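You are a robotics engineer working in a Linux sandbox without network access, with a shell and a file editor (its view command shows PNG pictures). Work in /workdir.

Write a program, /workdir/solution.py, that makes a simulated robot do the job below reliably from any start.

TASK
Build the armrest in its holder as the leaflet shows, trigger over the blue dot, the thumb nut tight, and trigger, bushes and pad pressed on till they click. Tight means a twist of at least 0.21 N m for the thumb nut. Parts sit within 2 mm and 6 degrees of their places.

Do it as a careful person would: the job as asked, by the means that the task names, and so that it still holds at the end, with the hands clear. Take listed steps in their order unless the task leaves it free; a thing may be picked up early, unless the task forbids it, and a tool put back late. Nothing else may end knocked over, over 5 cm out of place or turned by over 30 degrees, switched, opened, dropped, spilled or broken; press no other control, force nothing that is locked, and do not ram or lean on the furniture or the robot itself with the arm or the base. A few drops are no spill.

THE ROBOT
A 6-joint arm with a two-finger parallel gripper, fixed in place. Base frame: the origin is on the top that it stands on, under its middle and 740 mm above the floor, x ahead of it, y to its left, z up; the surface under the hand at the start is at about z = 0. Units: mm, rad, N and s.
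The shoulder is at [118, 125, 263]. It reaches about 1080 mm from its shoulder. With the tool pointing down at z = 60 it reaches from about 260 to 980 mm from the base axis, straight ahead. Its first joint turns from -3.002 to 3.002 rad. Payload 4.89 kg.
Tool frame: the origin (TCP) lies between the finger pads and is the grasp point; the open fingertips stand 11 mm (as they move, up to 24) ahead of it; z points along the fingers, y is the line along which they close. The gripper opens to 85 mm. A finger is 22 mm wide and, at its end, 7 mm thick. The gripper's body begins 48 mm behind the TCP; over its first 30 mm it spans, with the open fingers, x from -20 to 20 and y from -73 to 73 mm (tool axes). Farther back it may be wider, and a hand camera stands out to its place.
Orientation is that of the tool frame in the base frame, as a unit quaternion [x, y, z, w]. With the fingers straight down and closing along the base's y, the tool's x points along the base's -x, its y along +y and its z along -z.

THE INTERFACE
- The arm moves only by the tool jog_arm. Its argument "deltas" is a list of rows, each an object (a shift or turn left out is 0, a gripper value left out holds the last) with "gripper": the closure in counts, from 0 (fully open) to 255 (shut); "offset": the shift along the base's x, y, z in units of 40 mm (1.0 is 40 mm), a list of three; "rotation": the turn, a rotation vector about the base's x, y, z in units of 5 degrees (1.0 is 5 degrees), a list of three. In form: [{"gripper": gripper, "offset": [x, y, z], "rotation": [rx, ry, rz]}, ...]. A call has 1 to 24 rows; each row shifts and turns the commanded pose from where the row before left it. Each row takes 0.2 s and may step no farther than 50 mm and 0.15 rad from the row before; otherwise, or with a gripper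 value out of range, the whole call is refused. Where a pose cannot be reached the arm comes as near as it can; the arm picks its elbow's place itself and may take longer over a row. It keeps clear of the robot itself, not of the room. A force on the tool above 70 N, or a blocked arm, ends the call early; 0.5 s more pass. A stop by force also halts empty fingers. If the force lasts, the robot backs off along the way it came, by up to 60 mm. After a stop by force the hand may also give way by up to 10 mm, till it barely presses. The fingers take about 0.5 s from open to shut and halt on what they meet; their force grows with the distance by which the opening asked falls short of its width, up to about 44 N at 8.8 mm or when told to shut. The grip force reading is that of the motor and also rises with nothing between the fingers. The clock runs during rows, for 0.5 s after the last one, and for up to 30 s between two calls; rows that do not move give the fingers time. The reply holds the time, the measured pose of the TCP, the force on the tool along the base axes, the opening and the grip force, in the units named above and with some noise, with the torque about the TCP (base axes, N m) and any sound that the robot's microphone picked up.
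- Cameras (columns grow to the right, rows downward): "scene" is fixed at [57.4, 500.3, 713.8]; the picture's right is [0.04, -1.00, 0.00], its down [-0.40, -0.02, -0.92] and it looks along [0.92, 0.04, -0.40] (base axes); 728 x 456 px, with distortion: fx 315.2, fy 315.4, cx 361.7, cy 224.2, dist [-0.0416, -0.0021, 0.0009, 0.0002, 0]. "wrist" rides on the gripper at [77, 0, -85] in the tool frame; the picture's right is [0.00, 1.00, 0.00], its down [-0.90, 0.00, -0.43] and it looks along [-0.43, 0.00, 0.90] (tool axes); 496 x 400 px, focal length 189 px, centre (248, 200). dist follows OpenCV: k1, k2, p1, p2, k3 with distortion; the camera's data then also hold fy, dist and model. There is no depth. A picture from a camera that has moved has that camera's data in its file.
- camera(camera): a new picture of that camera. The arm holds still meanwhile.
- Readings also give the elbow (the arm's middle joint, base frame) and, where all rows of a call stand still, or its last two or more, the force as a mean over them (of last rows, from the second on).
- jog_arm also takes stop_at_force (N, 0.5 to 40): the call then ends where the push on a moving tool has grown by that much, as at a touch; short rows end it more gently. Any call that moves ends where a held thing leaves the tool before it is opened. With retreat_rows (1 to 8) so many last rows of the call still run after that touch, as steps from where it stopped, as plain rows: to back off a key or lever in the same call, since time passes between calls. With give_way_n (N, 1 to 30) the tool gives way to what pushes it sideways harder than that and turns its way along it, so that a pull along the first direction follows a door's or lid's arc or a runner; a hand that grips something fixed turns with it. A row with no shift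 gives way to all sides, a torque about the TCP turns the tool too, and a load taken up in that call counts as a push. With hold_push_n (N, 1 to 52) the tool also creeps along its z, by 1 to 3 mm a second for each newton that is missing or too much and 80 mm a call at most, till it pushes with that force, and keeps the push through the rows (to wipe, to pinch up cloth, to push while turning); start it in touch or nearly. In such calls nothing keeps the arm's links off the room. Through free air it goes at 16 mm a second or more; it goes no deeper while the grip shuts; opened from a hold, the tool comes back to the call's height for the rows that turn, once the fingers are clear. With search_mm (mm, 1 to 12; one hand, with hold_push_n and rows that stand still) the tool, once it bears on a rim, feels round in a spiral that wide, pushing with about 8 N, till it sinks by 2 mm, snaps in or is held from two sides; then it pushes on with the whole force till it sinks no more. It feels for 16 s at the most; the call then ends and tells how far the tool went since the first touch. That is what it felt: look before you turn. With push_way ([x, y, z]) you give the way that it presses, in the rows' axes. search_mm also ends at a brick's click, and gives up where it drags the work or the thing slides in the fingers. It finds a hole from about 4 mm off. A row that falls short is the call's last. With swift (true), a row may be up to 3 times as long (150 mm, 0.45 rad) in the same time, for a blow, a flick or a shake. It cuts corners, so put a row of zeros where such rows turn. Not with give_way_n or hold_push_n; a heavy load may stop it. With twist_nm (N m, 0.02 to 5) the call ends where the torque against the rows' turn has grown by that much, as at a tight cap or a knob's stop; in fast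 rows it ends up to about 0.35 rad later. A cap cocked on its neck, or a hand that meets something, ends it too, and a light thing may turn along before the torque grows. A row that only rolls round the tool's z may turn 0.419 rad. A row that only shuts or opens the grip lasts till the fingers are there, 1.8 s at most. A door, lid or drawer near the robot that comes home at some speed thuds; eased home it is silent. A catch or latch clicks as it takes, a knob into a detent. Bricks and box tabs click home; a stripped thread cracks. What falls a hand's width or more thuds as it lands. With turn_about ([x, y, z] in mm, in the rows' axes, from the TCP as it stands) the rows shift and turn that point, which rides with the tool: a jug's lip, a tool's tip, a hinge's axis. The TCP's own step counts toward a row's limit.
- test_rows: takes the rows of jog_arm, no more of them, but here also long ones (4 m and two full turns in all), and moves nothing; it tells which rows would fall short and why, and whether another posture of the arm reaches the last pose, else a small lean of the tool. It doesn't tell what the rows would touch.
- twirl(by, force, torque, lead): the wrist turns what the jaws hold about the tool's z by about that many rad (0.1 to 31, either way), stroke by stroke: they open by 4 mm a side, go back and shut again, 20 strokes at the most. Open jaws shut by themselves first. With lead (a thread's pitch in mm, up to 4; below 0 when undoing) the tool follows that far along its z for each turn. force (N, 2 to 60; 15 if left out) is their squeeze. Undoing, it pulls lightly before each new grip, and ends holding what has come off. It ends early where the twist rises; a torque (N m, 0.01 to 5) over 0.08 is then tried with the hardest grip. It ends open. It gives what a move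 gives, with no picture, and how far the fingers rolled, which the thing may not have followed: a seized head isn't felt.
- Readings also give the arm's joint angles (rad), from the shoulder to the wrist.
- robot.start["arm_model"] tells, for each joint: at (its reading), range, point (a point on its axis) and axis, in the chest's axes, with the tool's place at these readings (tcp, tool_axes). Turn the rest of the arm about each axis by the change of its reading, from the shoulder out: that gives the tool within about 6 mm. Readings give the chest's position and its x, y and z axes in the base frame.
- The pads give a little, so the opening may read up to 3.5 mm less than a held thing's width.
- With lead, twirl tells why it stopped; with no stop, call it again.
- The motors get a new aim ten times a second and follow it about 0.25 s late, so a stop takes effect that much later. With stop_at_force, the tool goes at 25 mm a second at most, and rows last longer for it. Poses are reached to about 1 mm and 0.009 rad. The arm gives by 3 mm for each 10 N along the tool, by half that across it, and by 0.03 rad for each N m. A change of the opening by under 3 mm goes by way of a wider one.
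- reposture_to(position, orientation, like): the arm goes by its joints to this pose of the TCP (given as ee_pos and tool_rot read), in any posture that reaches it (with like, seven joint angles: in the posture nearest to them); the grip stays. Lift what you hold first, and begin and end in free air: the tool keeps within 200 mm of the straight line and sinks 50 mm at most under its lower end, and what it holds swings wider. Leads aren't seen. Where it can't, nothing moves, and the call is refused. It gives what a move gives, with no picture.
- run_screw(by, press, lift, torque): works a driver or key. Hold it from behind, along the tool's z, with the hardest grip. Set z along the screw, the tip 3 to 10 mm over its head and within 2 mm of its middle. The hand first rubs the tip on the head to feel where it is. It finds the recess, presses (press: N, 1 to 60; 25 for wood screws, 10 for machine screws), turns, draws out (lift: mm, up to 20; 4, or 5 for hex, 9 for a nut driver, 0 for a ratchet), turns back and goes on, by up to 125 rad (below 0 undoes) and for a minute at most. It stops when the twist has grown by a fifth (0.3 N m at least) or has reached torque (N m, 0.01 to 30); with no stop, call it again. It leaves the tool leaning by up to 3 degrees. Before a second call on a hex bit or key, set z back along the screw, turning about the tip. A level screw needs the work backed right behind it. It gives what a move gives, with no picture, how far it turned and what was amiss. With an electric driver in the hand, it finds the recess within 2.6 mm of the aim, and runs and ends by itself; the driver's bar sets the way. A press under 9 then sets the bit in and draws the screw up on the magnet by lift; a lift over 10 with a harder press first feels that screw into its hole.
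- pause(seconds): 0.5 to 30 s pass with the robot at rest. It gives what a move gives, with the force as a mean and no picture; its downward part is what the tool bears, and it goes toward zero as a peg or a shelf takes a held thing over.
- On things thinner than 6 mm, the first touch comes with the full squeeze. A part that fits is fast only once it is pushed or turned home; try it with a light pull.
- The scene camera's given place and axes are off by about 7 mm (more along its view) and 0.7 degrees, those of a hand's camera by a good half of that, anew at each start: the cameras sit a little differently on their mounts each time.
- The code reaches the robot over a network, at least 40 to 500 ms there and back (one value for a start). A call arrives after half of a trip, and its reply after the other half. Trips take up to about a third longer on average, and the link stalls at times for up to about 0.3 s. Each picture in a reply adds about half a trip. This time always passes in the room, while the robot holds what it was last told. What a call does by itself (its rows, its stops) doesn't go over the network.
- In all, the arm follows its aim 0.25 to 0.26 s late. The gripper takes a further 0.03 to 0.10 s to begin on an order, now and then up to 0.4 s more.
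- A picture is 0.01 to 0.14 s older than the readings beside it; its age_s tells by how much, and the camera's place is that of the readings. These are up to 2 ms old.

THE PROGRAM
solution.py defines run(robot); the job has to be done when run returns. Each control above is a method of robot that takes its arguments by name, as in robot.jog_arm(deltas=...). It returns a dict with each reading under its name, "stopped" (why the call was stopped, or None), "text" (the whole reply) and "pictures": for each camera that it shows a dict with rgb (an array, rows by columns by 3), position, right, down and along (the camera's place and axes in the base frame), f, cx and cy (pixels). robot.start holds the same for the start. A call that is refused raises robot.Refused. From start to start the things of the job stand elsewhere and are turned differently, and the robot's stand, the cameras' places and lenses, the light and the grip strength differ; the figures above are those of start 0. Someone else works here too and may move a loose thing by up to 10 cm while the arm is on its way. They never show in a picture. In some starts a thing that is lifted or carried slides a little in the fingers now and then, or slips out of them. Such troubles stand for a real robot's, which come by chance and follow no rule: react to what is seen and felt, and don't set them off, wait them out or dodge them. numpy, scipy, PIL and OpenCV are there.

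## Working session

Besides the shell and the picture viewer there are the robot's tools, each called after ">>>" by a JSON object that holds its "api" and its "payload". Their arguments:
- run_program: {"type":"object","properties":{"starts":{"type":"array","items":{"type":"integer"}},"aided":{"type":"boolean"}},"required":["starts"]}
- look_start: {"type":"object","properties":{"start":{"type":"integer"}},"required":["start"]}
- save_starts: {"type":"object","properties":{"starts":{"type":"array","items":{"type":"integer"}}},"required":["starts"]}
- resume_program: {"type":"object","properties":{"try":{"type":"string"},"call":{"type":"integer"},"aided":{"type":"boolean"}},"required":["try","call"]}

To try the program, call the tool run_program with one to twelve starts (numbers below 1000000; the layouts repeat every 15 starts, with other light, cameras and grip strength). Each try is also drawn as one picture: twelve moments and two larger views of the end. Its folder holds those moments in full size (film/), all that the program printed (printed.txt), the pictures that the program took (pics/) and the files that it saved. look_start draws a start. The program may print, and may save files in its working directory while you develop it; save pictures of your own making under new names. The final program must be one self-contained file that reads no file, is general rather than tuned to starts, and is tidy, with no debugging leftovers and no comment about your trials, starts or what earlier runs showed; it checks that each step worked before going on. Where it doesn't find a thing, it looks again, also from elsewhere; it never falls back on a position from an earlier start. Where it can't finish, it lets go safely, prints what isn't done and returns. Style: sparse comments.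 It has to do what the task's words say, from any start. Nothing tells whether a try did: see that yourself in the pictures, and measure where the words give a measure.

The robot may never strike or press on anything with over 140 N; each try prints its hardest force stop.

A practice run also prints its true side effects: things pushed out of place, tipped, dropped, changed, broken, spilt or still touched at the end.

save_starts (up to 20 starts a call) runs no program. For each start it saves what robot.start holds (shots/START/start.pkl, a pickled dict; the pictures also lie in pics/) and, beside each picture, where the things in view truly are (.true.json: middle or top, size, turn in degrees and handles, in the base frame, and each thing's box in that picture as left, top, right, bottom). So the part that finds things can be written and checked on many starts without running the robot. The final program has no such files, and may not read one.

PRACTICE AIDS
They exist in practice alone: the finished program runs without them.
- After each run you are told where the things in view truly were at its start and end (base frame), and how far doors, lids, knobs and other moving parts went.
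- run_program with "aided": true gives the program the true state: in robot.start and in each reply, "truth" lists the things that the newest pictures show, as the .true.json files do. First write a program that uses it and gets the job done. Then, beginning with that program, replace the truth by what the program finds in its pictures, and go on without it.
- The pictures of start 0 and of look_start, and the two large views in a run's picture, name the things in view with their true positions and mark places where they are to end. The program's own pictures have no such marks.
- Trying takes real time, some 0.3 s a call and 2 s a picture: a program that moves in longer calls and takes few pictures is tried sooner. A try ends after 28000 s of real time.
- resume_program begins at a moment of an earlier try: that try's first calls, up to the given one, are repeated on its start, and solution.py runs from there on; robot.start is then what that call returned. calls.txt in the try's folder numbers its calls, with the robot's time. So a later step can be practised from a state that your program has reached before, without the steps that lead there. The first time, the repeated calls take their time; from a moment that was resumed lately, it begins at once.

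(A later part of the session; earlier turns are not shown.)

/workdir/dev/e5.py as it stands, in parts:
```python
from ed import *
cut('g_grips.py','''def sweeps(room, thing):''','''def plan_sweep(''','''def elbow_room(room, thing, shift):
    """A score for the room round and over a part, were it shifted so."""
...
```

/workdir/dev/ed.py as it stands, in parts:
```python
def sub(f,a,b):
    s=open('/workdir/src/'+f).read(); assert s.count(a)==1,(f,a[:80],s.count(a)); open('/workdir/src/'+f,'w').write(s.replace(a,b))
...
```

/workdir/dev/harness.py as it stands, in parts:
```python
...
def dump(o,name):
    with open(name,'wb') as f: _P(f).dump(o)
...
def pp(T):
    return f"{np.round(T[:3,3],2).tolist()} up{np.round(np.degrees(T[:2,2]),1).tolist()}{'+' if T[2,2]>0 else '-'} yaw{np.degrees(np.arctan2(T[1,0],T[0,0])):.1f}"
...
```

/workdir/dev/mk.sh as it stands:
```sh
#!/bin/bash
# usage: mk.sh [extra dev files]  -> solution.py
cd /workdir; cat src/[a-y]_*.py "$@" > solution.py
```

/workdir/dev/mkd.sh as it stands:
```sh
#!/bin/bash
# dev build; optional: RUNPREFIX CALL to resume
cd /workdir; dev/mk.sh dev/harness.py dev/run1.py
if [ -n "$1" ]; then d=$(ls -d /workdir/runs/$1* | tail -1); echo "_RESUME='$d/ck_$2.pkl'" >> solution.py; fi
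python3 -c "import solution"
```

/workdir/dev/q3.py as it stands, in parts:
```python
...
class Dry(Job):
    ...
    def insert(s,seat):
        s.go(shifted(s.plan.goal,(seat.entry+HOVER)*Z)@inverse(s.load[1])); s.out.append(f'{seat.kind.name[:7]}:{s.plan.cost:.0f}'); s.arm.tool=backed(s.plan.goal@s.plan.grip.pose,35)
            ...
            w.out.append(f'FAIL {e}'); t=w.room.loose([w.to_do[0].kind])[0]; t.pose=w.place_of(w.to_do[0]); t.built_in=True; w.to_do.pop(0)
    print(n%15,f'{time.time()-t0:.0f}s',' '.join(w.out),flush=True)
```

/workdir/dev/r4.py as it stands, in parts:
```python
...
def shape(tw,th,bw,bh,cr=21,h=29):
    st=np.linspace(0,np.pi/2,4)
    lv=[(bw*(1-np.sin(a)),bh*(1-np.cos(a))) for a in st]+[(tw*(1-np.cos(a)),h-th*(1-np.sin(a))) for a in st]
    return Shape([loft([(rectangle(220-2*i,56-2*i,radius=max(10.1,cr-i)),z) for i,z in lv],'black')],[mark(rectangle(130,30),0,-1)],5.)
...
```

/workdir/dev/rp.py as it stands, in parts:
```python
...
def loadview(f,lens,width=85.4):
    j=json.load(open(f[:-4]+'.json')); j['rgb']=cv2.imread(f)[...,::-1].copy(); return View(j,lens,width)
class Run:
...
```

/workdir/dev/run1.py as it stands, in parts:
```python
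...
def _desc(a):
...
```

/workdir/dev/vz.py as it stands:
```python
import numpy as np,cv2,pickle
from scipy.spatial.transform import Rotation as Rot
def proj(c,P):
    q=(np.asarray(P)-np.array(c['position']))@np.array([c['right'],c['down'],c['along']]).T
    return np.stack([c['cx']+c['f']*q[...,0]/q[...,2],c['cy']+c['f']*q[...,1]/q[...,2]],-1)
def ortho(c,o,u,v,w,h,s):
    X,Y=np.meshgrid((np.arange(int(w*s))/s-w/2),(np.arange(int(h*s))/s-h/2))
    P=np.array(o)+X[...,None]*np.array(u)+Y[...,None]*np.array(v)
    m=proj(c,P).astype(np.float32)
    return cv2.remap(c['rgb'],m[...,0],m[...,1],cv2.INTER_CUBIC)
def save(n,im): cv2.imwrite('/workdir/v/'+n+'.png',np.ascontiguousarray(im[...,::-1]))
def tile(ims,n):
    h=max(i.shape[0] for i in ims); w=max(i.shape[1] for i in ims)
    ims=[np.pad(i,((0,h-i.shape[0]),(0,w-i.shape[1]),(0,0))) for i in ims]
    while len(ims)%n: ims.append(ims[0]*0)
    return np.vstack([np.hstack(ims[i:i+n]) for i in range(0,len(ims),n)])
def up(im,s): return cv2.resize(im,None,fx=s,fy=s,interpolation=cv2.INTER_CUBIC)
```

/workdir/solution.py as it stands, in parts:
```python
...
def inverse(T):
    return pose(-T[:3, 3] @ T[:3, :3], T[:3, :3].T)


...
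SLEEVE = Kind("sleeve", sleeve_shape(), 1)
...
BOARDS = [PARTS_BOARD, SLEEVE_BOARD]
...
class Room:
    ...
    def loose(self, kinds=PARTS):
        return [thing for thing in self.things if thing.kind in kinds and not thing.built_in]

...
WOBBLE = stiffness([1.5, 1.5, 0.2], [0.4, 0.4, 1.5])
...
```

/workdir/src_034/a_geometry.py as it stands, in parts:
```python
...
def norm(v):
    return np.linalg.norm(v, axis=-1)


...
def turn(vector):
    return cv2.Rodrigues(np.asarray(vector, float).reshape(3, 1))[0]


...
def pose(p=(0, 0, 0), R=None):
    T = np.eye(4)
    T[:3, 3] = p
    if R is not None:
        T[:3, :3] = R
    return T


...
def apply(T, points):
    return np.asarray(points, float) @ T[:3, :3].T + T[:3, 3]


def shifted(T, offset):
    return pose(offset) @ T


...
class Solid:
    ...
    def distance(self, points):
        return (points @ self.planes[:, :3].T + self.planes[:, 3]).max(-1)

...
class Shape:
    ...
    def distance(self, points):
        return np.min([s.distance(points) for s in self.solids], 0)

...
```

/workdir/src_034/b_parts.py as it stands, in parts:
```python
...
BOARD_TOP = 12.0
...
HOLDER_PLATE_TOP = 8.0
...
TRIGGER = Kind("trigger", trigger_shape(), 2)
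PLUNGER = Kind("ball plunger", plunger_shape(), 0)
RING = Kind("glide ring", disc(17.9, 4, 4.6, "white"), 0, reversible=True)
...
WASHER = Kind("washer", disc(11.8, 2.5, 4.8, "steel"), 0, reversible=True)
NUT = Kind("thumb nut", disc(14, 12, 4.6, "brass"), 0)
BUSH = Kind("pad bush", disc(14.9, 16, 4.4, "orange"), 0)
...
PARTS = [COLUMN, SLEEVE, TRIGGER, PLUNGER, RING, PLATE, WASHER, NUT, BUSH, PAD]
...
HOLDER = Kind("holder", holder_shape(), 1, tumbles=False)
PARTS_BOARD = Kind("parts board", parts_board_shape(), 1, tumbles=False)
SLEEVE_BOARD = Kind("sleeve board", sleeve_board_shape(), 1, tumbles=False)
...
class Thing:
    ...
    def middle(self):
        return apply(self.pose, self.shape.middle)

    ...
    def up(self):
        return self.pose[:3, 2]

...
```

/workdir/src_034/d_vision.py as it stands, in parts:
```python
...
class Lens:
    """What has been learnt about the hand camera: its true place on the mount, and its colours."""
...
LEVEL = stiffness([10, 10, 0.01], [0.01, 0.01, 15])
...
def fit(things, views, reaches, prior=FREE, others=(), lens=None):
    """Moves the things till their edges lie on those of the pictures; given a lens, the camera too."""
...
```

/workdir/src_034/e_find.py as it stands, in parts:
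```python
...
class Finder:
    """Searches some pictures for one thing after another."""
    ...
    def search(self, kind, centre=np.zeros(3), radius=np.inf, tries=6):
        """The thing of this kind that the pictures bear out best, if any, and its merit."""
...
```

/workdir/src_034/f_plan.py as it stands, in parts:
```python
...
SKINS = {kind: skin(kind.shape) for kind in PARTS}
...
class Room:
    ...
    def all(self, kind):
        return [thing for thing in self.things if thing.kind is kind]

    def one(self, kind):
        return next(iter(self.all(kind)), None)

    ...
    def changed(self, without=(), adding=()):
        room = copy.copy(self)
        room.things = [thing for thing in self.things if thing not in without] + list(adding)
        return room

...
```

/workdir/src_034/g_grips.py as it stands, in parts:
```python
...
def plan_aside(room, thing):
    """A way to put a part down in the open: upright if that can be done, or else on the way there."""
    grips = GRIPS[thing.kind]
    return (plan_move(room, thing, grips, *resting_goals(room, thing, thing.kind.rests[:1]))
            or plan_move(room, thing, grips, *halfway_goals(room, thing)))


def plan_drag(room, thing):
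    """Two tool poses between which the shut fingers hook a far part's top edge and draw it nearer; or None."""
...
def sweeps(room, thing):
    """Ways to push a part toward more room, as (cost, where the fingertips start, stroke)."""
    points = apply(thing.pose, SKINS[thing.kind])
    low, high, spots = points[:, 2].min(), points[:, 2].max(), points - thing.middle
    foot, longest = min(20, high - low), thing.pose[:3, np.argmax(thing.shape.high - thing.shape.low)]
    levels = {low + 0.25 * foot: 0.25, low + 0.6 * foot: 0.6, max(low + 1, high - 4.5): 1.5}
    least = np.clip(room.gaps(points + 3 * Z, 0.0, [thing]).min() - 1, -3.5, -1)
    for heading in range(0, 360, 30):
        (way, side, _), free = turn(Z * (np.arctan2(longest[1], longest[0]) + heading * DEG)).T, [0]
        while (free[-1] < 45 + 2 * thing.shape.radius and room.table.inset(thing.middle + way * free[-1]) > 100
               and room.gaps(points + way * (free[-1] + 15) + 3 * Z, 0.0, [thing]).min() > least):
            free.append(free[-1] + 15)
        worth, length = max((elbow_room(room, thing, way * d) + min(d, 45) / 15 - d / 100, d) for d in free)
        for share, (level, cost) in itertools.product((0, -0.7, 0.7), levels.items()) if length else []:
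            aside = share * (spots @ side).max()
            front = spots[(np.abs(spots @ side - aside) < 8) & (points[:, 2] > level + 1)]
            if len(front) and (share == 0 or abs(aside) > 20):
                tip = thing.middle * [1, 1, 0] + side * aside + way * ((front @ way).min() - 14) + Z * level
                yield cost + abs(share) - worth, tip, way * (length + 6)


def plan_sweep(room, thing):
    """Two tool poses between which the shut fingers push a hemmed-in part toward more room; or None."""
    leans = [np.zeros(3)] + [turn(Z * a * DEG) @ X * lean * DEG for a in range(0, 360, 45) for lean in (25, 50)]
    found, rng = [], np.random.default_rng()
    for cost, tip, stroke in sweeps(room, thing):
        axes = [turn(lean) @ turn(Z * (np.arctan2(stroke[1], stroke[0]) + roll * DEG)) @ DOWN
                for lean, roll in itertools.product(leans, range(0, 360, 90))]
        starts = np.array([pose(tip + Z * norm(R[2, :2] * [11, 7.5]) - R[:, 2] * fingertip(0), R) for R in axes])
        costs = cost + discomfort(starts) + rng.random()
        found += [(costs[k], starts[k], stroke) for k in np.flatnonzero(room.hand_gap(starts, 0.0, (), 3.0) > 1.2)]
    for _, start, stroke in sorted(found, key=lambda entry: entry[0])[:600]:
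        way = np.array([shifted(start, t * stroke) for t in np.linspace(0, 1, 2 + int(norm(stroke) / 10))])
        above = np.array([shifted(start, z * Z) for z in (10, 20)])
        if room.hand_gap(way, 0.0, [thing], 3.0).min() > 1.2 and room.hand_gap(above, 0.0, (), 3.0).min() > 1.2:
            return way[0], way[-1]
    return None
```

View /workdir/v/a.png

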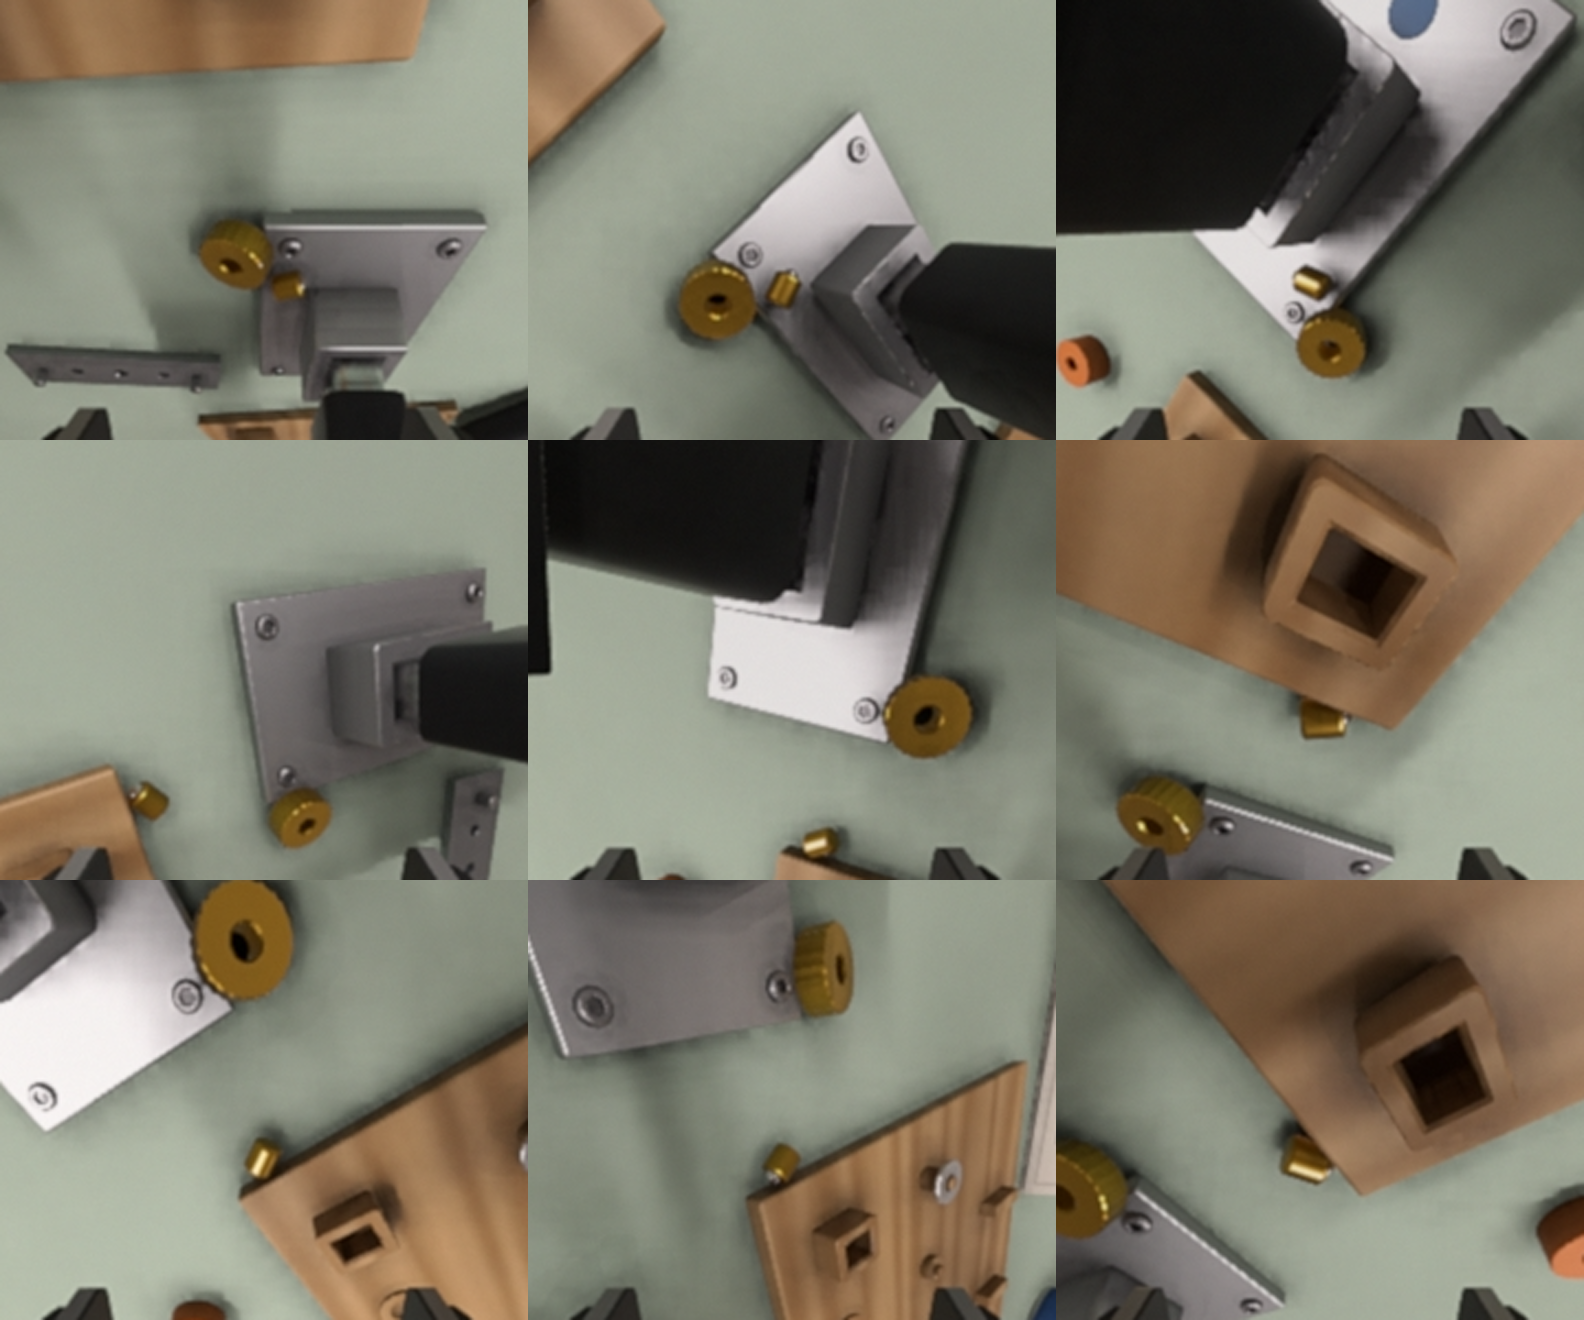

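```bash
cd /workdir/dev; ./mkd.sh; cat > u9.py <<'EOF'
from rp import *
import time
def state():
    r=Run('033_start85')
    ck=[int(m.group(1)) for l in r.lines if (m:=re.search(r'checkpoint ball plunger after call (\d+)',l))][0]
    w=r.state(ck); return w
def real():
    w=state(); lens=Lens(); d='/workdir/runs/034_start115/pics/'
    V=[loadview(d+f'{n}_wrist.png',lens) for n in (318,320,324,326,377,379,381,374)]
    fit([w.room.one(HOLDER),w.room.one(PARTS_BOARD)],V,(8,6,4,3,2,2),LEVEL,w.room.things,lens)
    ps=w.room.all(PLUNGER); 
    F=Finder(V,w.room,ps); t,m=F.search(PLUNGER,np.array([689,37,6.]),30)
    w.room.things=[x for x in w.room.things if x not in ps]+[t]
    if not any(norm(n.middle-[754,7,11])<10 for n in w.room.all(NUT)):
        F=Finder(V,w.room,w.room.all(NUT)); n,_=F.search(NUT,np.array([754,7,11.]),30); w.room.one(NUT).pose=n.pose
    return w,t,m
if __name__=='__main__':
    w,t,m=real(); print(t.middle,t.up,m)
    for x in w.room.things: print(x.kind.name,x.middle.round(),x.built_in)
    print('aside',S._desc(plan_aside(w.room,t)))
    sw=list(sweeps(w.room,t))
    for c,tip,st in sw: print(round(c,1),tip.round(1),st.round())
    t0=time.time(); p=plan_sweep(w.room,t); print(p and [S.pp(x) for x in p],time.time()-t0)
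EOF
python3 u9.py; grep -ln "plan_sweep" *.py
```

```text
[690.1193283  37.1347712   5.8265845] [-5.53353118e-01  8.32946773e-01 -1.31468686e-06] 0.9514551770876303
parts board [563. -68.  15.] False
sleeve board [1085.   93.   19.] False
leaflet [ 786. -324.  133.] False
carton [1251. -330.   35.] False
grease tin [ 370. -331.   36.] False
arm pad [1006.  212.   24.] False
sleeve [834.  60. 112.] True
holder [811.  60.  20.] False
swivel plate [882. -75.   9.] False
column [809.  61.  69.] True
glide ring [468.   8.  26.] False
pad bush [394. -22.   8.] False
pad bush [621. 115.   7.] False
thumb nut [753.   8.   9.] False
trigger [890.  61. 131.] True
washer [652. -57.  25.] False
ball plunger [690.  37.   6.] False
aside None
-10.5 [688.8  57.9   2.9] [  3. -51.   0.]
-10.2 [688.9  56.9   7. ] [  3. -51.   0.]
-9.3 [688.9  56.9   7.2] [  3. -51.   0.]
-14.0 [678.3  54.9   2.9] [ 28. -42.   0.]
-13.6 [679.4  53.3   7. ] [ 28. -42.   0.]
-12.7 [679.4  53.3   7.2] [ 28. -42.   0.]
-13.1 [671.5  46.4   2.9] [19. -9.  0.]
-12.8 [672.7  45.8   7. ] [19. -9.  0.]
-11.9 [672.7  45.8   7.2] [19. -9.  0.]
-13.0 [669.   35.8   2.9] [21.  1.  0.]
-12.7 [670.5  35.9   7. ] [21.  1.  0.]
-11.8 [670.5  35.9   7.2] [21.  1.  0.]
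-13.2 [673.6  26.2   2.9] [30. 20.  0.]
-12.9 [674.1  26.5   7. ] [30. 20.  0.]
-12.0 [674.1  26.5   7.2] [30. 20.  0.]
-14.4 [680.   16.8   2.9] [23. 46.  0.]
-14.0 [680.4  17.6   7. ] [23. 46.  0.]
-13.1 [680.4  17.6   7.2] [23. 46.  0.]
-15.9 [691.6  13.9   2.9] [-3. 51.  0.]
-15.6 [691.5  14.8   7. ] [-3. 51.  0.]
-14.7 [691.5  14.8   7.2] [-3. 51.  0.]
None 0.36276674270629883
e4.py
e5.py
final_034.py
u5.py
u9.py
```

```bash
cd /workdir/dev; cat > u10.py <<'EOF'
# random small parts lying against edges: is there any plan?
from u9 import *
import pickle
def cases(w,kind,n,seed):
    rng=np.random.default_rng(seed); room=w.room
    room.things=[x for x in room.things if x.built_in or x.kind not in PARTS]
    obst=[room.one(HOLDER)]*3+[room.one(PARTS_BOARD)]*2+[room.one(SLEEVE_BOARD)]
    out=[]
    while len(out)<n:
        o=obst[rng.integers(len(obst))]; rests=kind.rests; rest=rests[-1] if kind is PLUNGER and rng.random()<.8 else rests[rng.integers(len(rests))]
        if kind is PLUNGER and rng.random()<.8: rest=min(rests,key=lambda r:abs(r[2,2]))
        on=rng.random()<.3; z=(HOLDER_PLATE_TOP if o.kind is HOLDER else BOARD_TOP)*on
        p=apply(o.pose,np.r_[rng.uniform(o.shape.low[:2]-25*(1-on)+6*on,o.shape.high[:2]+25*(1-on)-6*on),0]); p[2]=z
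        t=Thing(kind,shifted(pose(R=turn(Z*rng.uniform(0,7)))@rest,p))
        P=apply(t.pose,SKINS[kind]); P=P[P[:,2]>z+1.2]
        g=min(x.distance(P).min() for x in room.things)
        if 0<g<1.3 and norm(t.middle[:2])<1000: out.append(t)
    return out
if __name__=='__main__':
    for kind,n in [(PLUNGER,40),(TRIGGER,12),(NUT,10),(WASHER,10),(RING,8),(BUSH,8)]:
        if len(sys.argv)>1 and kind.name.split()[-1] not in sys.argv[1:]: continue
        w=state(); res=[]; t0=time.time()
        for t in cases(w,kind,n,1):
            room=w.room.changed(adding=[t])
            r='a' if plan_aside(room,t) else 'd' if plan_drag(room,t) else 's' if plan_sweep(room,t) else '-'
            res.append(r)
            if r=='-': print('   none',t.middle.round(),t.up.round(2))
        print(kind.name,''.join(res),f'{time.time()-t0:.0f}s',flush=True)
EOF
(timeout 500 python3 u10.py plunger > /tmp/a.out 2>&1 &  timeout 500 python3 u10.py trigger nut washer ring bush > /tmp/b.out 2>&1; wait); cat /tmp/a.out /tmp/b.out
```

```text
   none [813.  88.  14.] [ 0.99 -0.17  0.  ]
   none [799.  32.  14.] [ 0.78 -0.63  0.  ]
   none [852.  67.  14.] [0.62 0.78 0.  ]
   none [ 515. -193.    6.] [0.72 0.69 0.  ]
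   none [845.  90.  14.] [-0.19  0.98  0.  ]
   none [850.  79.  14.] [-0.96  0.28  0.  ]
   none [862.  80.  14.] [-0.95 -0.31  0.  ]
   none [851.  55.  14.] [-0.99 -0.12  0.  ]
   none [424.  30.   6.] [0.57 0.82 0.  ]
   none [ 636. -188.    6.] [-0.72 -0.69  0.  ]
ball plunger asaasasssaaaa-aa----sssaasa-ssa-s-ssa-s- 44s
   none [871.  77.  18.] [-0.43 -0.89  0.11]
trigger a-aaassasaas 13s
   none [862.  45.  14.] [-0.  0. -1.]
thumb nut aaaaaaaaa- 9s
   none [828.  28.   9.] [-0. -0.  1.]
   none [887. 110.   1.] [-0.  0.  1.]
   none [852.  93.   9.] [ 0. -0.  1.]
   none [761.  43.   9.] [0. 0. 1.]
   none [805.  92.   9.] [-0.  0.  1.]
washer -aa-aa---a 5s
   none [757.  40.  10.] [0. 0. 1.]
   none [869.  74.  10.] [-0. -0.  1.]
glide ring sa--assa 6s
   none [862.  45.  16.] [-0.  0. -1.]
pad bush aaaaas-a 8s
```

```bash
cd /workdir/dev; cat > /tmp/e2.py <<'EOF'
import sys; sys.path.insert(0,'/workdir/dev')
from ed import *
sub('g_grips.py','''    for heading in range(0, 360, 30):
        (way, side, _), free''','''    for heading in range(0, 360, 15):
        (way, side, _), free''')
sub('g_grips.py','''            aside = share * (spots @ side).max()
            front = spots[(np.abs(spots @ side - aside) < 8) & (points[:, 2] > level + 1)]
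            if len(front) and (share == 0 or abs(aside) > 20):
''','''            half = (spots @ side).max()
            aside = share * (half if half > 28 else 9)
            front = spots[(np.abs(spots @ side - aside) < 8) & (points[:, 2] > level + 1)]
            if len(front):
''')
EOF
python3 /tmp/e2.py; ./mkd.sh; python3 u9.py | tail -1; (timeout 500 python3 u10.py plunger > /tmp/a.out 2>&1 &  timeout 500 python3 u10.py trigger nut washer ring bush > /tmp/b.out 2>&1; wait); cat /tmp/a.out /tmp/b.out
```

```text
['[697.81, 15.21, 30.81] up[0.0, 0.0]- yaw-176.4', '[694.61, 66.11, 30.81] up[0.0, 0.0]- yaw-176.4'] 2.313471794128418
   none [852.  67.  14.] [0.62 0.78 0.  ]
   none [850.  79.  14.] [-0.96  0.28  0.  ]
   none [862.  80.  14.] [-0.95 -0.31  0.  ]
   none [851.  55.  14.] [-0.99 -0.12  0.  ]
ball plunger asaasasssaaaasaas-sssssaasa-ssa-s-ssasss 91s
   none [871.  77.  18.] [-0.43 -0.89  0.11]
trigger a-aaassasaas 26s
   none [862.  45.  14.] [-0.  0. -1.]
thumb nut aaaaaaaaa- 15s
   none [887. 110.   1.] [-0.  0.  1.]
   none [761.  43.   9.] [0. 0. 1.]
washer saa-aas-sa 16s
   none [757.  40.  10.] [0. 0. 1.]
   none [869.  74.  10.] [-0. -0.  1.]
glide ring sa--assa 16s
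pad bush aaaaassa 10s
```

```bash
cd /workdir/dev; cat > /tmp/e3.py <<'EOF'
import sys; sys.path.insert(0,'/workdir/dev')
from ed import *
sub('g_grips.py','''for a in range(0, 360, 45) for lean in (25, 50)]''','''for a in range(0, 360, 45) for lean in (25, 50, 65)]''')
EOF
python3 /tmp/e3.py; ./mkd.sh; awk 'length>120 {print FILENAME": "FNR}' ../src/*.py; (timeout 500 python3 u10.py plunger > /tmp/a.out 2>&1 &  timeout 500 python3 u10.py trigger nut washer ring bush > /tmp/b.out 2>&1; wait); cat /tmp/a.out /tmp/b.out
```

```text
   none [852.  67.  14.] [0.62 0.78 0.  ]
   none [851.  55.  14.] [-0.99 -0.12  0.  ]
ball plunger asaasasssaaaasaas-sssssaasasssass-ssasss 91s
   none [871.  77.  18.] [-0.43 -0.89  0.11]
trigger a-aaassasaas 24s
   none [862.  45.  14.] [-0.  0. -1.]
thumb nut aaaaaaaaa- 12s
   none [887. 110.   1.] [-0.  0.  1.]
   none [761.  43.   9.] [0. 0. 1.]
washer saa-aas-sa 17s
   none [757.  40.  10.] [0. 0. 1.]
   none [869.  74.  10.] [-0. -0.  1.]
glide ring sa--assa 18s
pad bush aaaaassa 11s
```

```bash
cd /workdir; python3 - <<'EOF'
import cv2,numpy as np
ims=[]
for s in range(106,115):
    im=cv2.imread(f'runs/034_start{s}/film.png')[600:1000]
    im=cv2.resize(im,None,fx=0.75,fy=0.75,interpolation=cv2.INTER_AREA); cv2.putText(im,str(s),(5,20),0,.7,(0,0,255),2); ims.append(im)
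ims.append(0*ims[0])
cv2.imwrite('v/a.png',np.vstack([np.hstack(ims[i:i+2]) for i in range(0,10,2)]))
EOF
```

```text
(no output)
```

View /workdir/v/a.png

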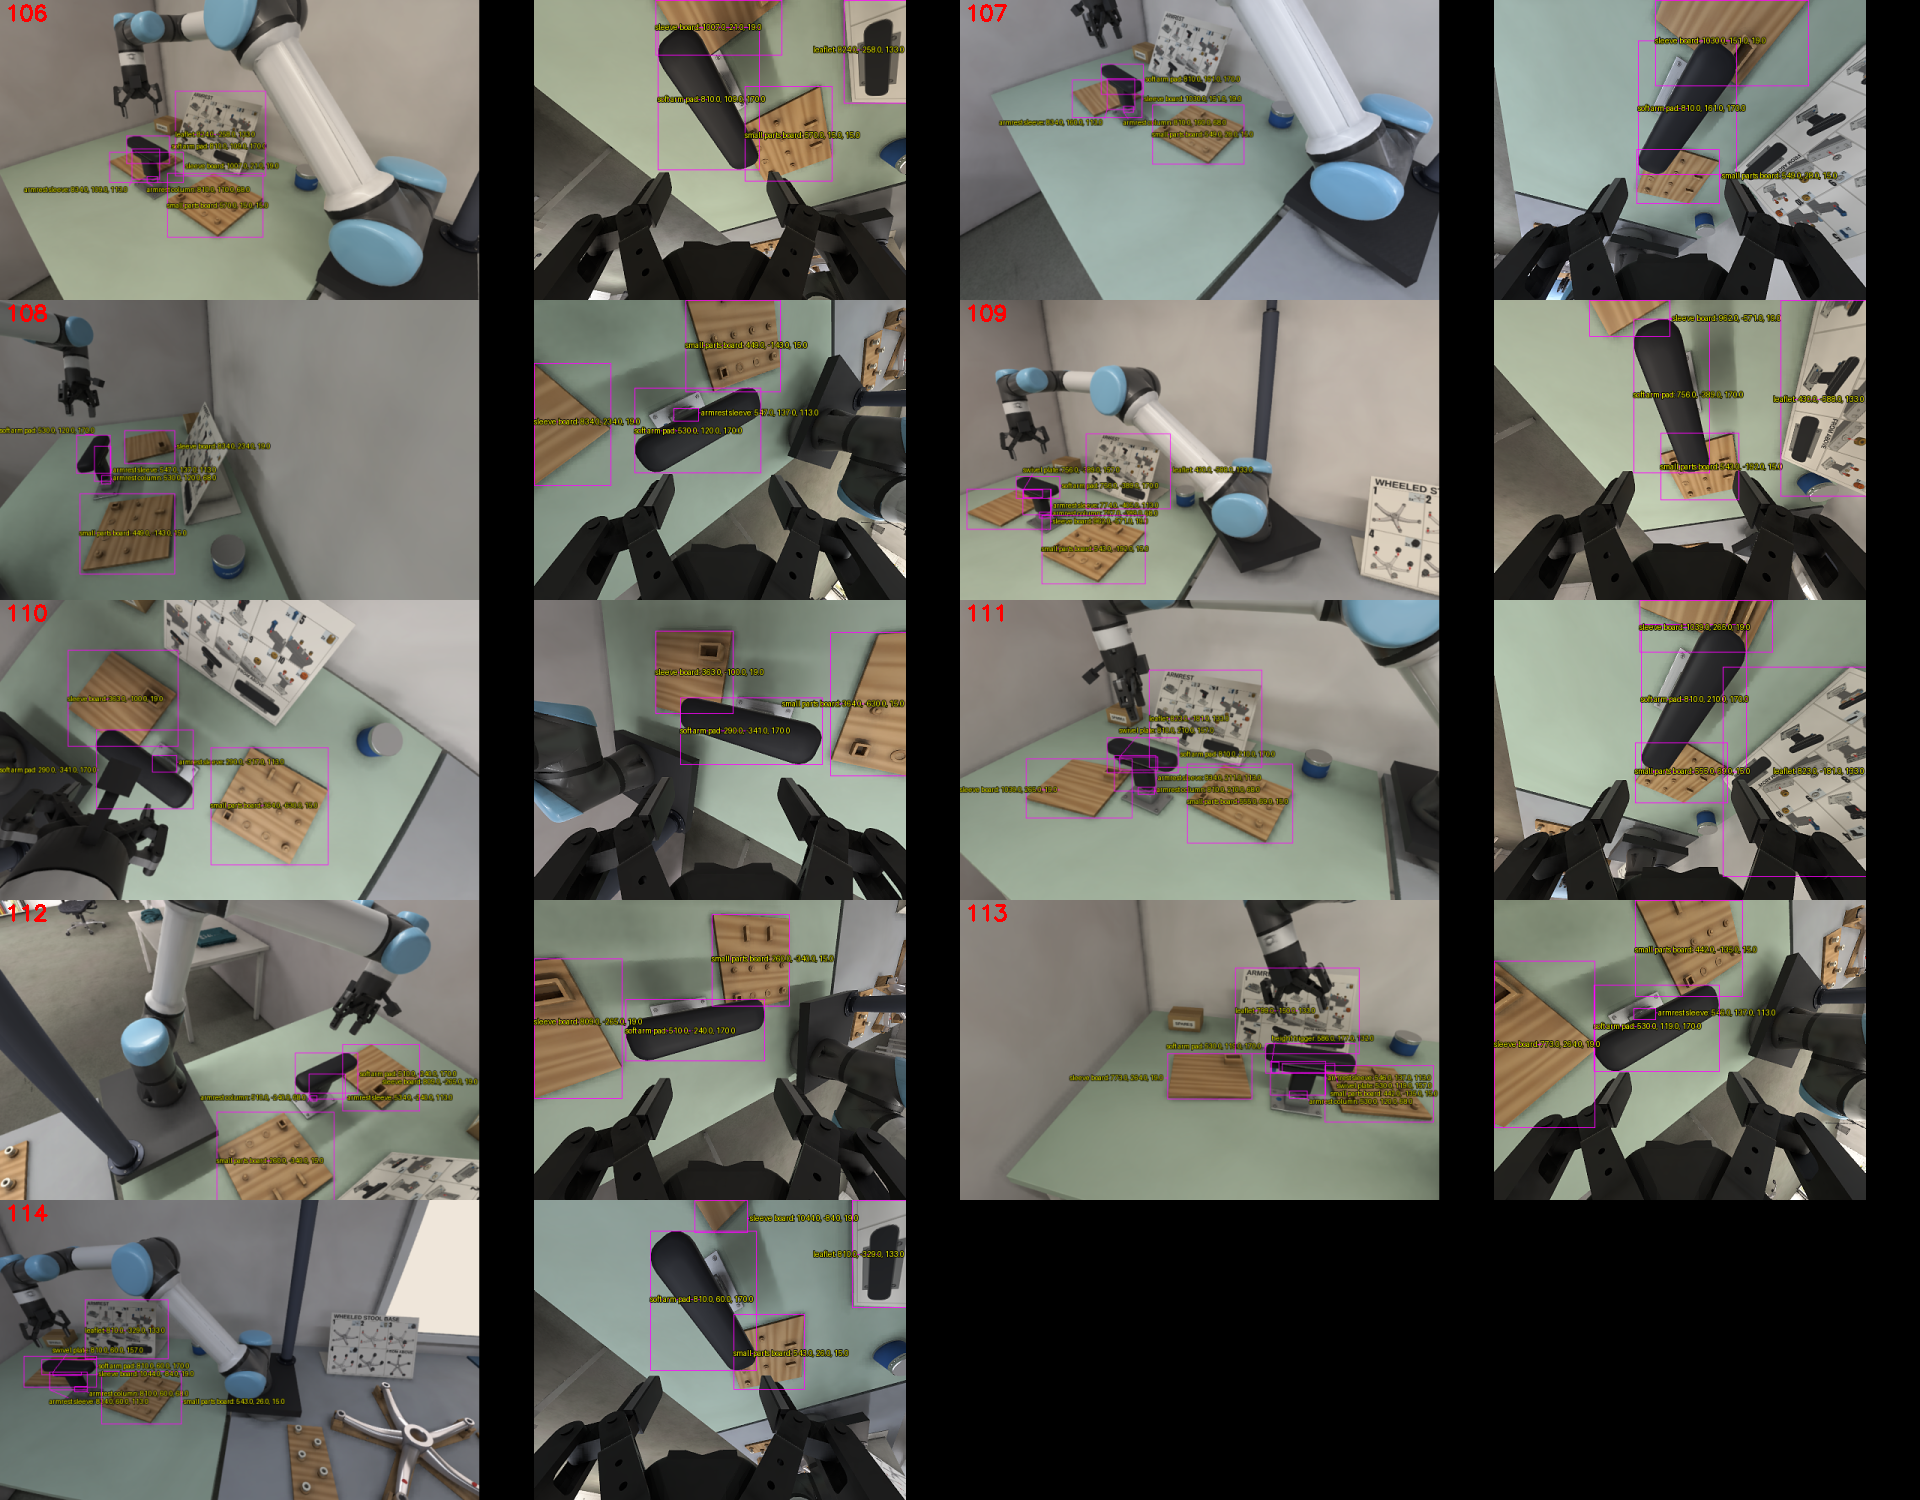

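```bash
cd /workdir/dev; cat > u11.py <<'EOF'
from u9 import *
w=state(); lens=Lens(); d='/workdir/runs/034_start115/pics/'
fs=sorted(glob.glob(d+'*_wrist.png'))[1:20]
V=[loadview(f,lens) for f in fs]
fit([w.room.one(HOLDER)]+w.room.loose(BOARDS),V,(10,8,6,4,3,2,2),LEVEL,w.room.things,lens)
print(lens.correction[:3,3])
V=[loadview(d+f'{n}_wrist.png',lens) for n in (318,320,324,326,377,379,381,374,297,299,302)]
sl=w.room.one(SLEEVE); b=sl.pose; fit([sl],V,(4,3,2),WOBBLE,w.room.things)
for x in w.room.things:
    if x.built_in and x is not sl: x.pose=sl.pose@inverse(b)@x.pose
ps=w.room.all(PLUNGER); t,m=Finder(V,w.room,ps).search(PLUNGER,np.array([689,37,6.]),30)
ps[0].pose=t.pose; ps[0].moves=0; ps[1].pose=pose([452,364,0]); w.lens=lens; w.arm.offsets=[]
for x in w.room.things: print(x.kind.name,x.middle.round(),x.built_in)
w.arm.robot=None
S.dump(w,'/workdir/runs/034_start115/ck_281.pkl')
EOF
python3 u11.py; ./mkd.sh 034_start115 281; tail -2 ../solution.py; sed -n 278,283p ../runs/034_start115/calls.txt
```

```text
[ 0.03123096  3.90149211 -3.77036967]
parts board [563. -68.  15.] False
sleeve board [1085.   92.   19.] False
leaflet [ 786. -324.  133.] False
carton [1251. -330.   35.] False
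grease tin [ 370. -331.   36.] False
arm pad [1006.  212.   24.] False
sleeve [834.  60. 112.] True
holder [811.  60.  20.] False
swivel plate [882. -75.   9.] False
column [809.  61.  69.] True
glide ring [468.   8.  26.] False
pad bush [394. -22.   8.] False
pad bush [621. 115.   7.] False
thumb nut [753.   8.   9.] False
trigger [891.  60. 131.] True
ball plunger [690.  37.   6.] False
ball plunger [452. 364.   8.] False
washer [652. -57.  25.] False
    print('cpu',round(_tm.process_time()))
_RESUME='/workdir/runs/034_start115/ck_281.pkl'
278 567.2 s jog_arm
279 567.3 s camera
280 570.9 s jog_arm
281 571.0 s camera
282 577.9 s jog_arm
283 581.7 s jog_arm
```

```bash
cd /workdir/dev; sed -i "s/ck_281/ck_283/; s/^w.arm.robot=None/w.arm.counts=0; w.arm.robot=S.Logged.__new__(S.Logged); w.robot=w.arm.robot/" u11.py; python3 u11.py >/dev/null; rm ../runs/034_start115/ck_281.pkl; ./mkd.sh 034_start115 283; tail -1 ../solution.py
```

```text
_RESUME='/workdir/runs/034_start115/ck_283.pkl'
```

>>> {"api": "resume_program", "payload": {"try": "034_start115", "call": 283}}

```text
start 115: the program ran to its end; ended at 1940 s after 696 calls; force stops 0; side effects: none; picture: runs/035_start115/film.png
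truly, at the start (base frame, mm): armrest column middle [1088.0, 96.0, 72.0], turned 7.0 degrees; armrest sleeve middle [856.0, 142.0, 56.0], turned 4.0 degrees; ball plunger middle [725.0, -125.0, 8.0], turned -13.0 degrees; glide ring middle [468.0, 7.0, 26.0], turned -177.0 degrees; swivel plate middle [877.0, -75.0, 9.0], turned -96.0 degrees; steel washer middle [652.0, -58.0, 25.0], turned -177.0 degrees; height trigger middle [430.0, -78.0, 22.0], turned 170.0 degrees; thumb nut middle [754.0, 7.0, 11.0], turned -96.0 degrees; pad bush middle [394.0, -23.0, 8.0], turned 165.0 degrees; pad bush middle [621.0, 115.0, 8.0], turned -154.0 degrees; soft arm pad middle [1031.0, 225.0, 24.0], turned 101.0 degrees
truly, at the end (base frame, mm): armrest column middle [810.0, 60.0, 68.0], turned 0.0 degrees; armrest sleeve middle [834.0, 60.0, 113.0], turned -180.0 degrees; swivel plate middle [810.0, 59.0, 157.0], turned 180.0 degrees; soft arm pad middle [810.0, 59.0, 170.0], turned 180.0 degrees; small parts board middle [563.0, -69.0, 15.0], turned -177.0 degrees; sleeve board middle [1084.0, 92.0, 19.0], turned -170.0 degrees; leaflet middle [785.0, -325.0, 133.0], turned 177.0 degrees
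ball plunger@824 Setback: the ball plunger slipped out of the fingers.
ball plunger@981 glide ring@1023 swivel plate@1068 washer@1108 Setback: the thumb nut does not catch.
Setback: the thumb nut does not catch.
Setback: the thumb nut slipped out of the fingers.
thumb nut@1793 pad bush@1837 pad bush@1880 arm pad@1939 The armrest is built.
cpu 81
```

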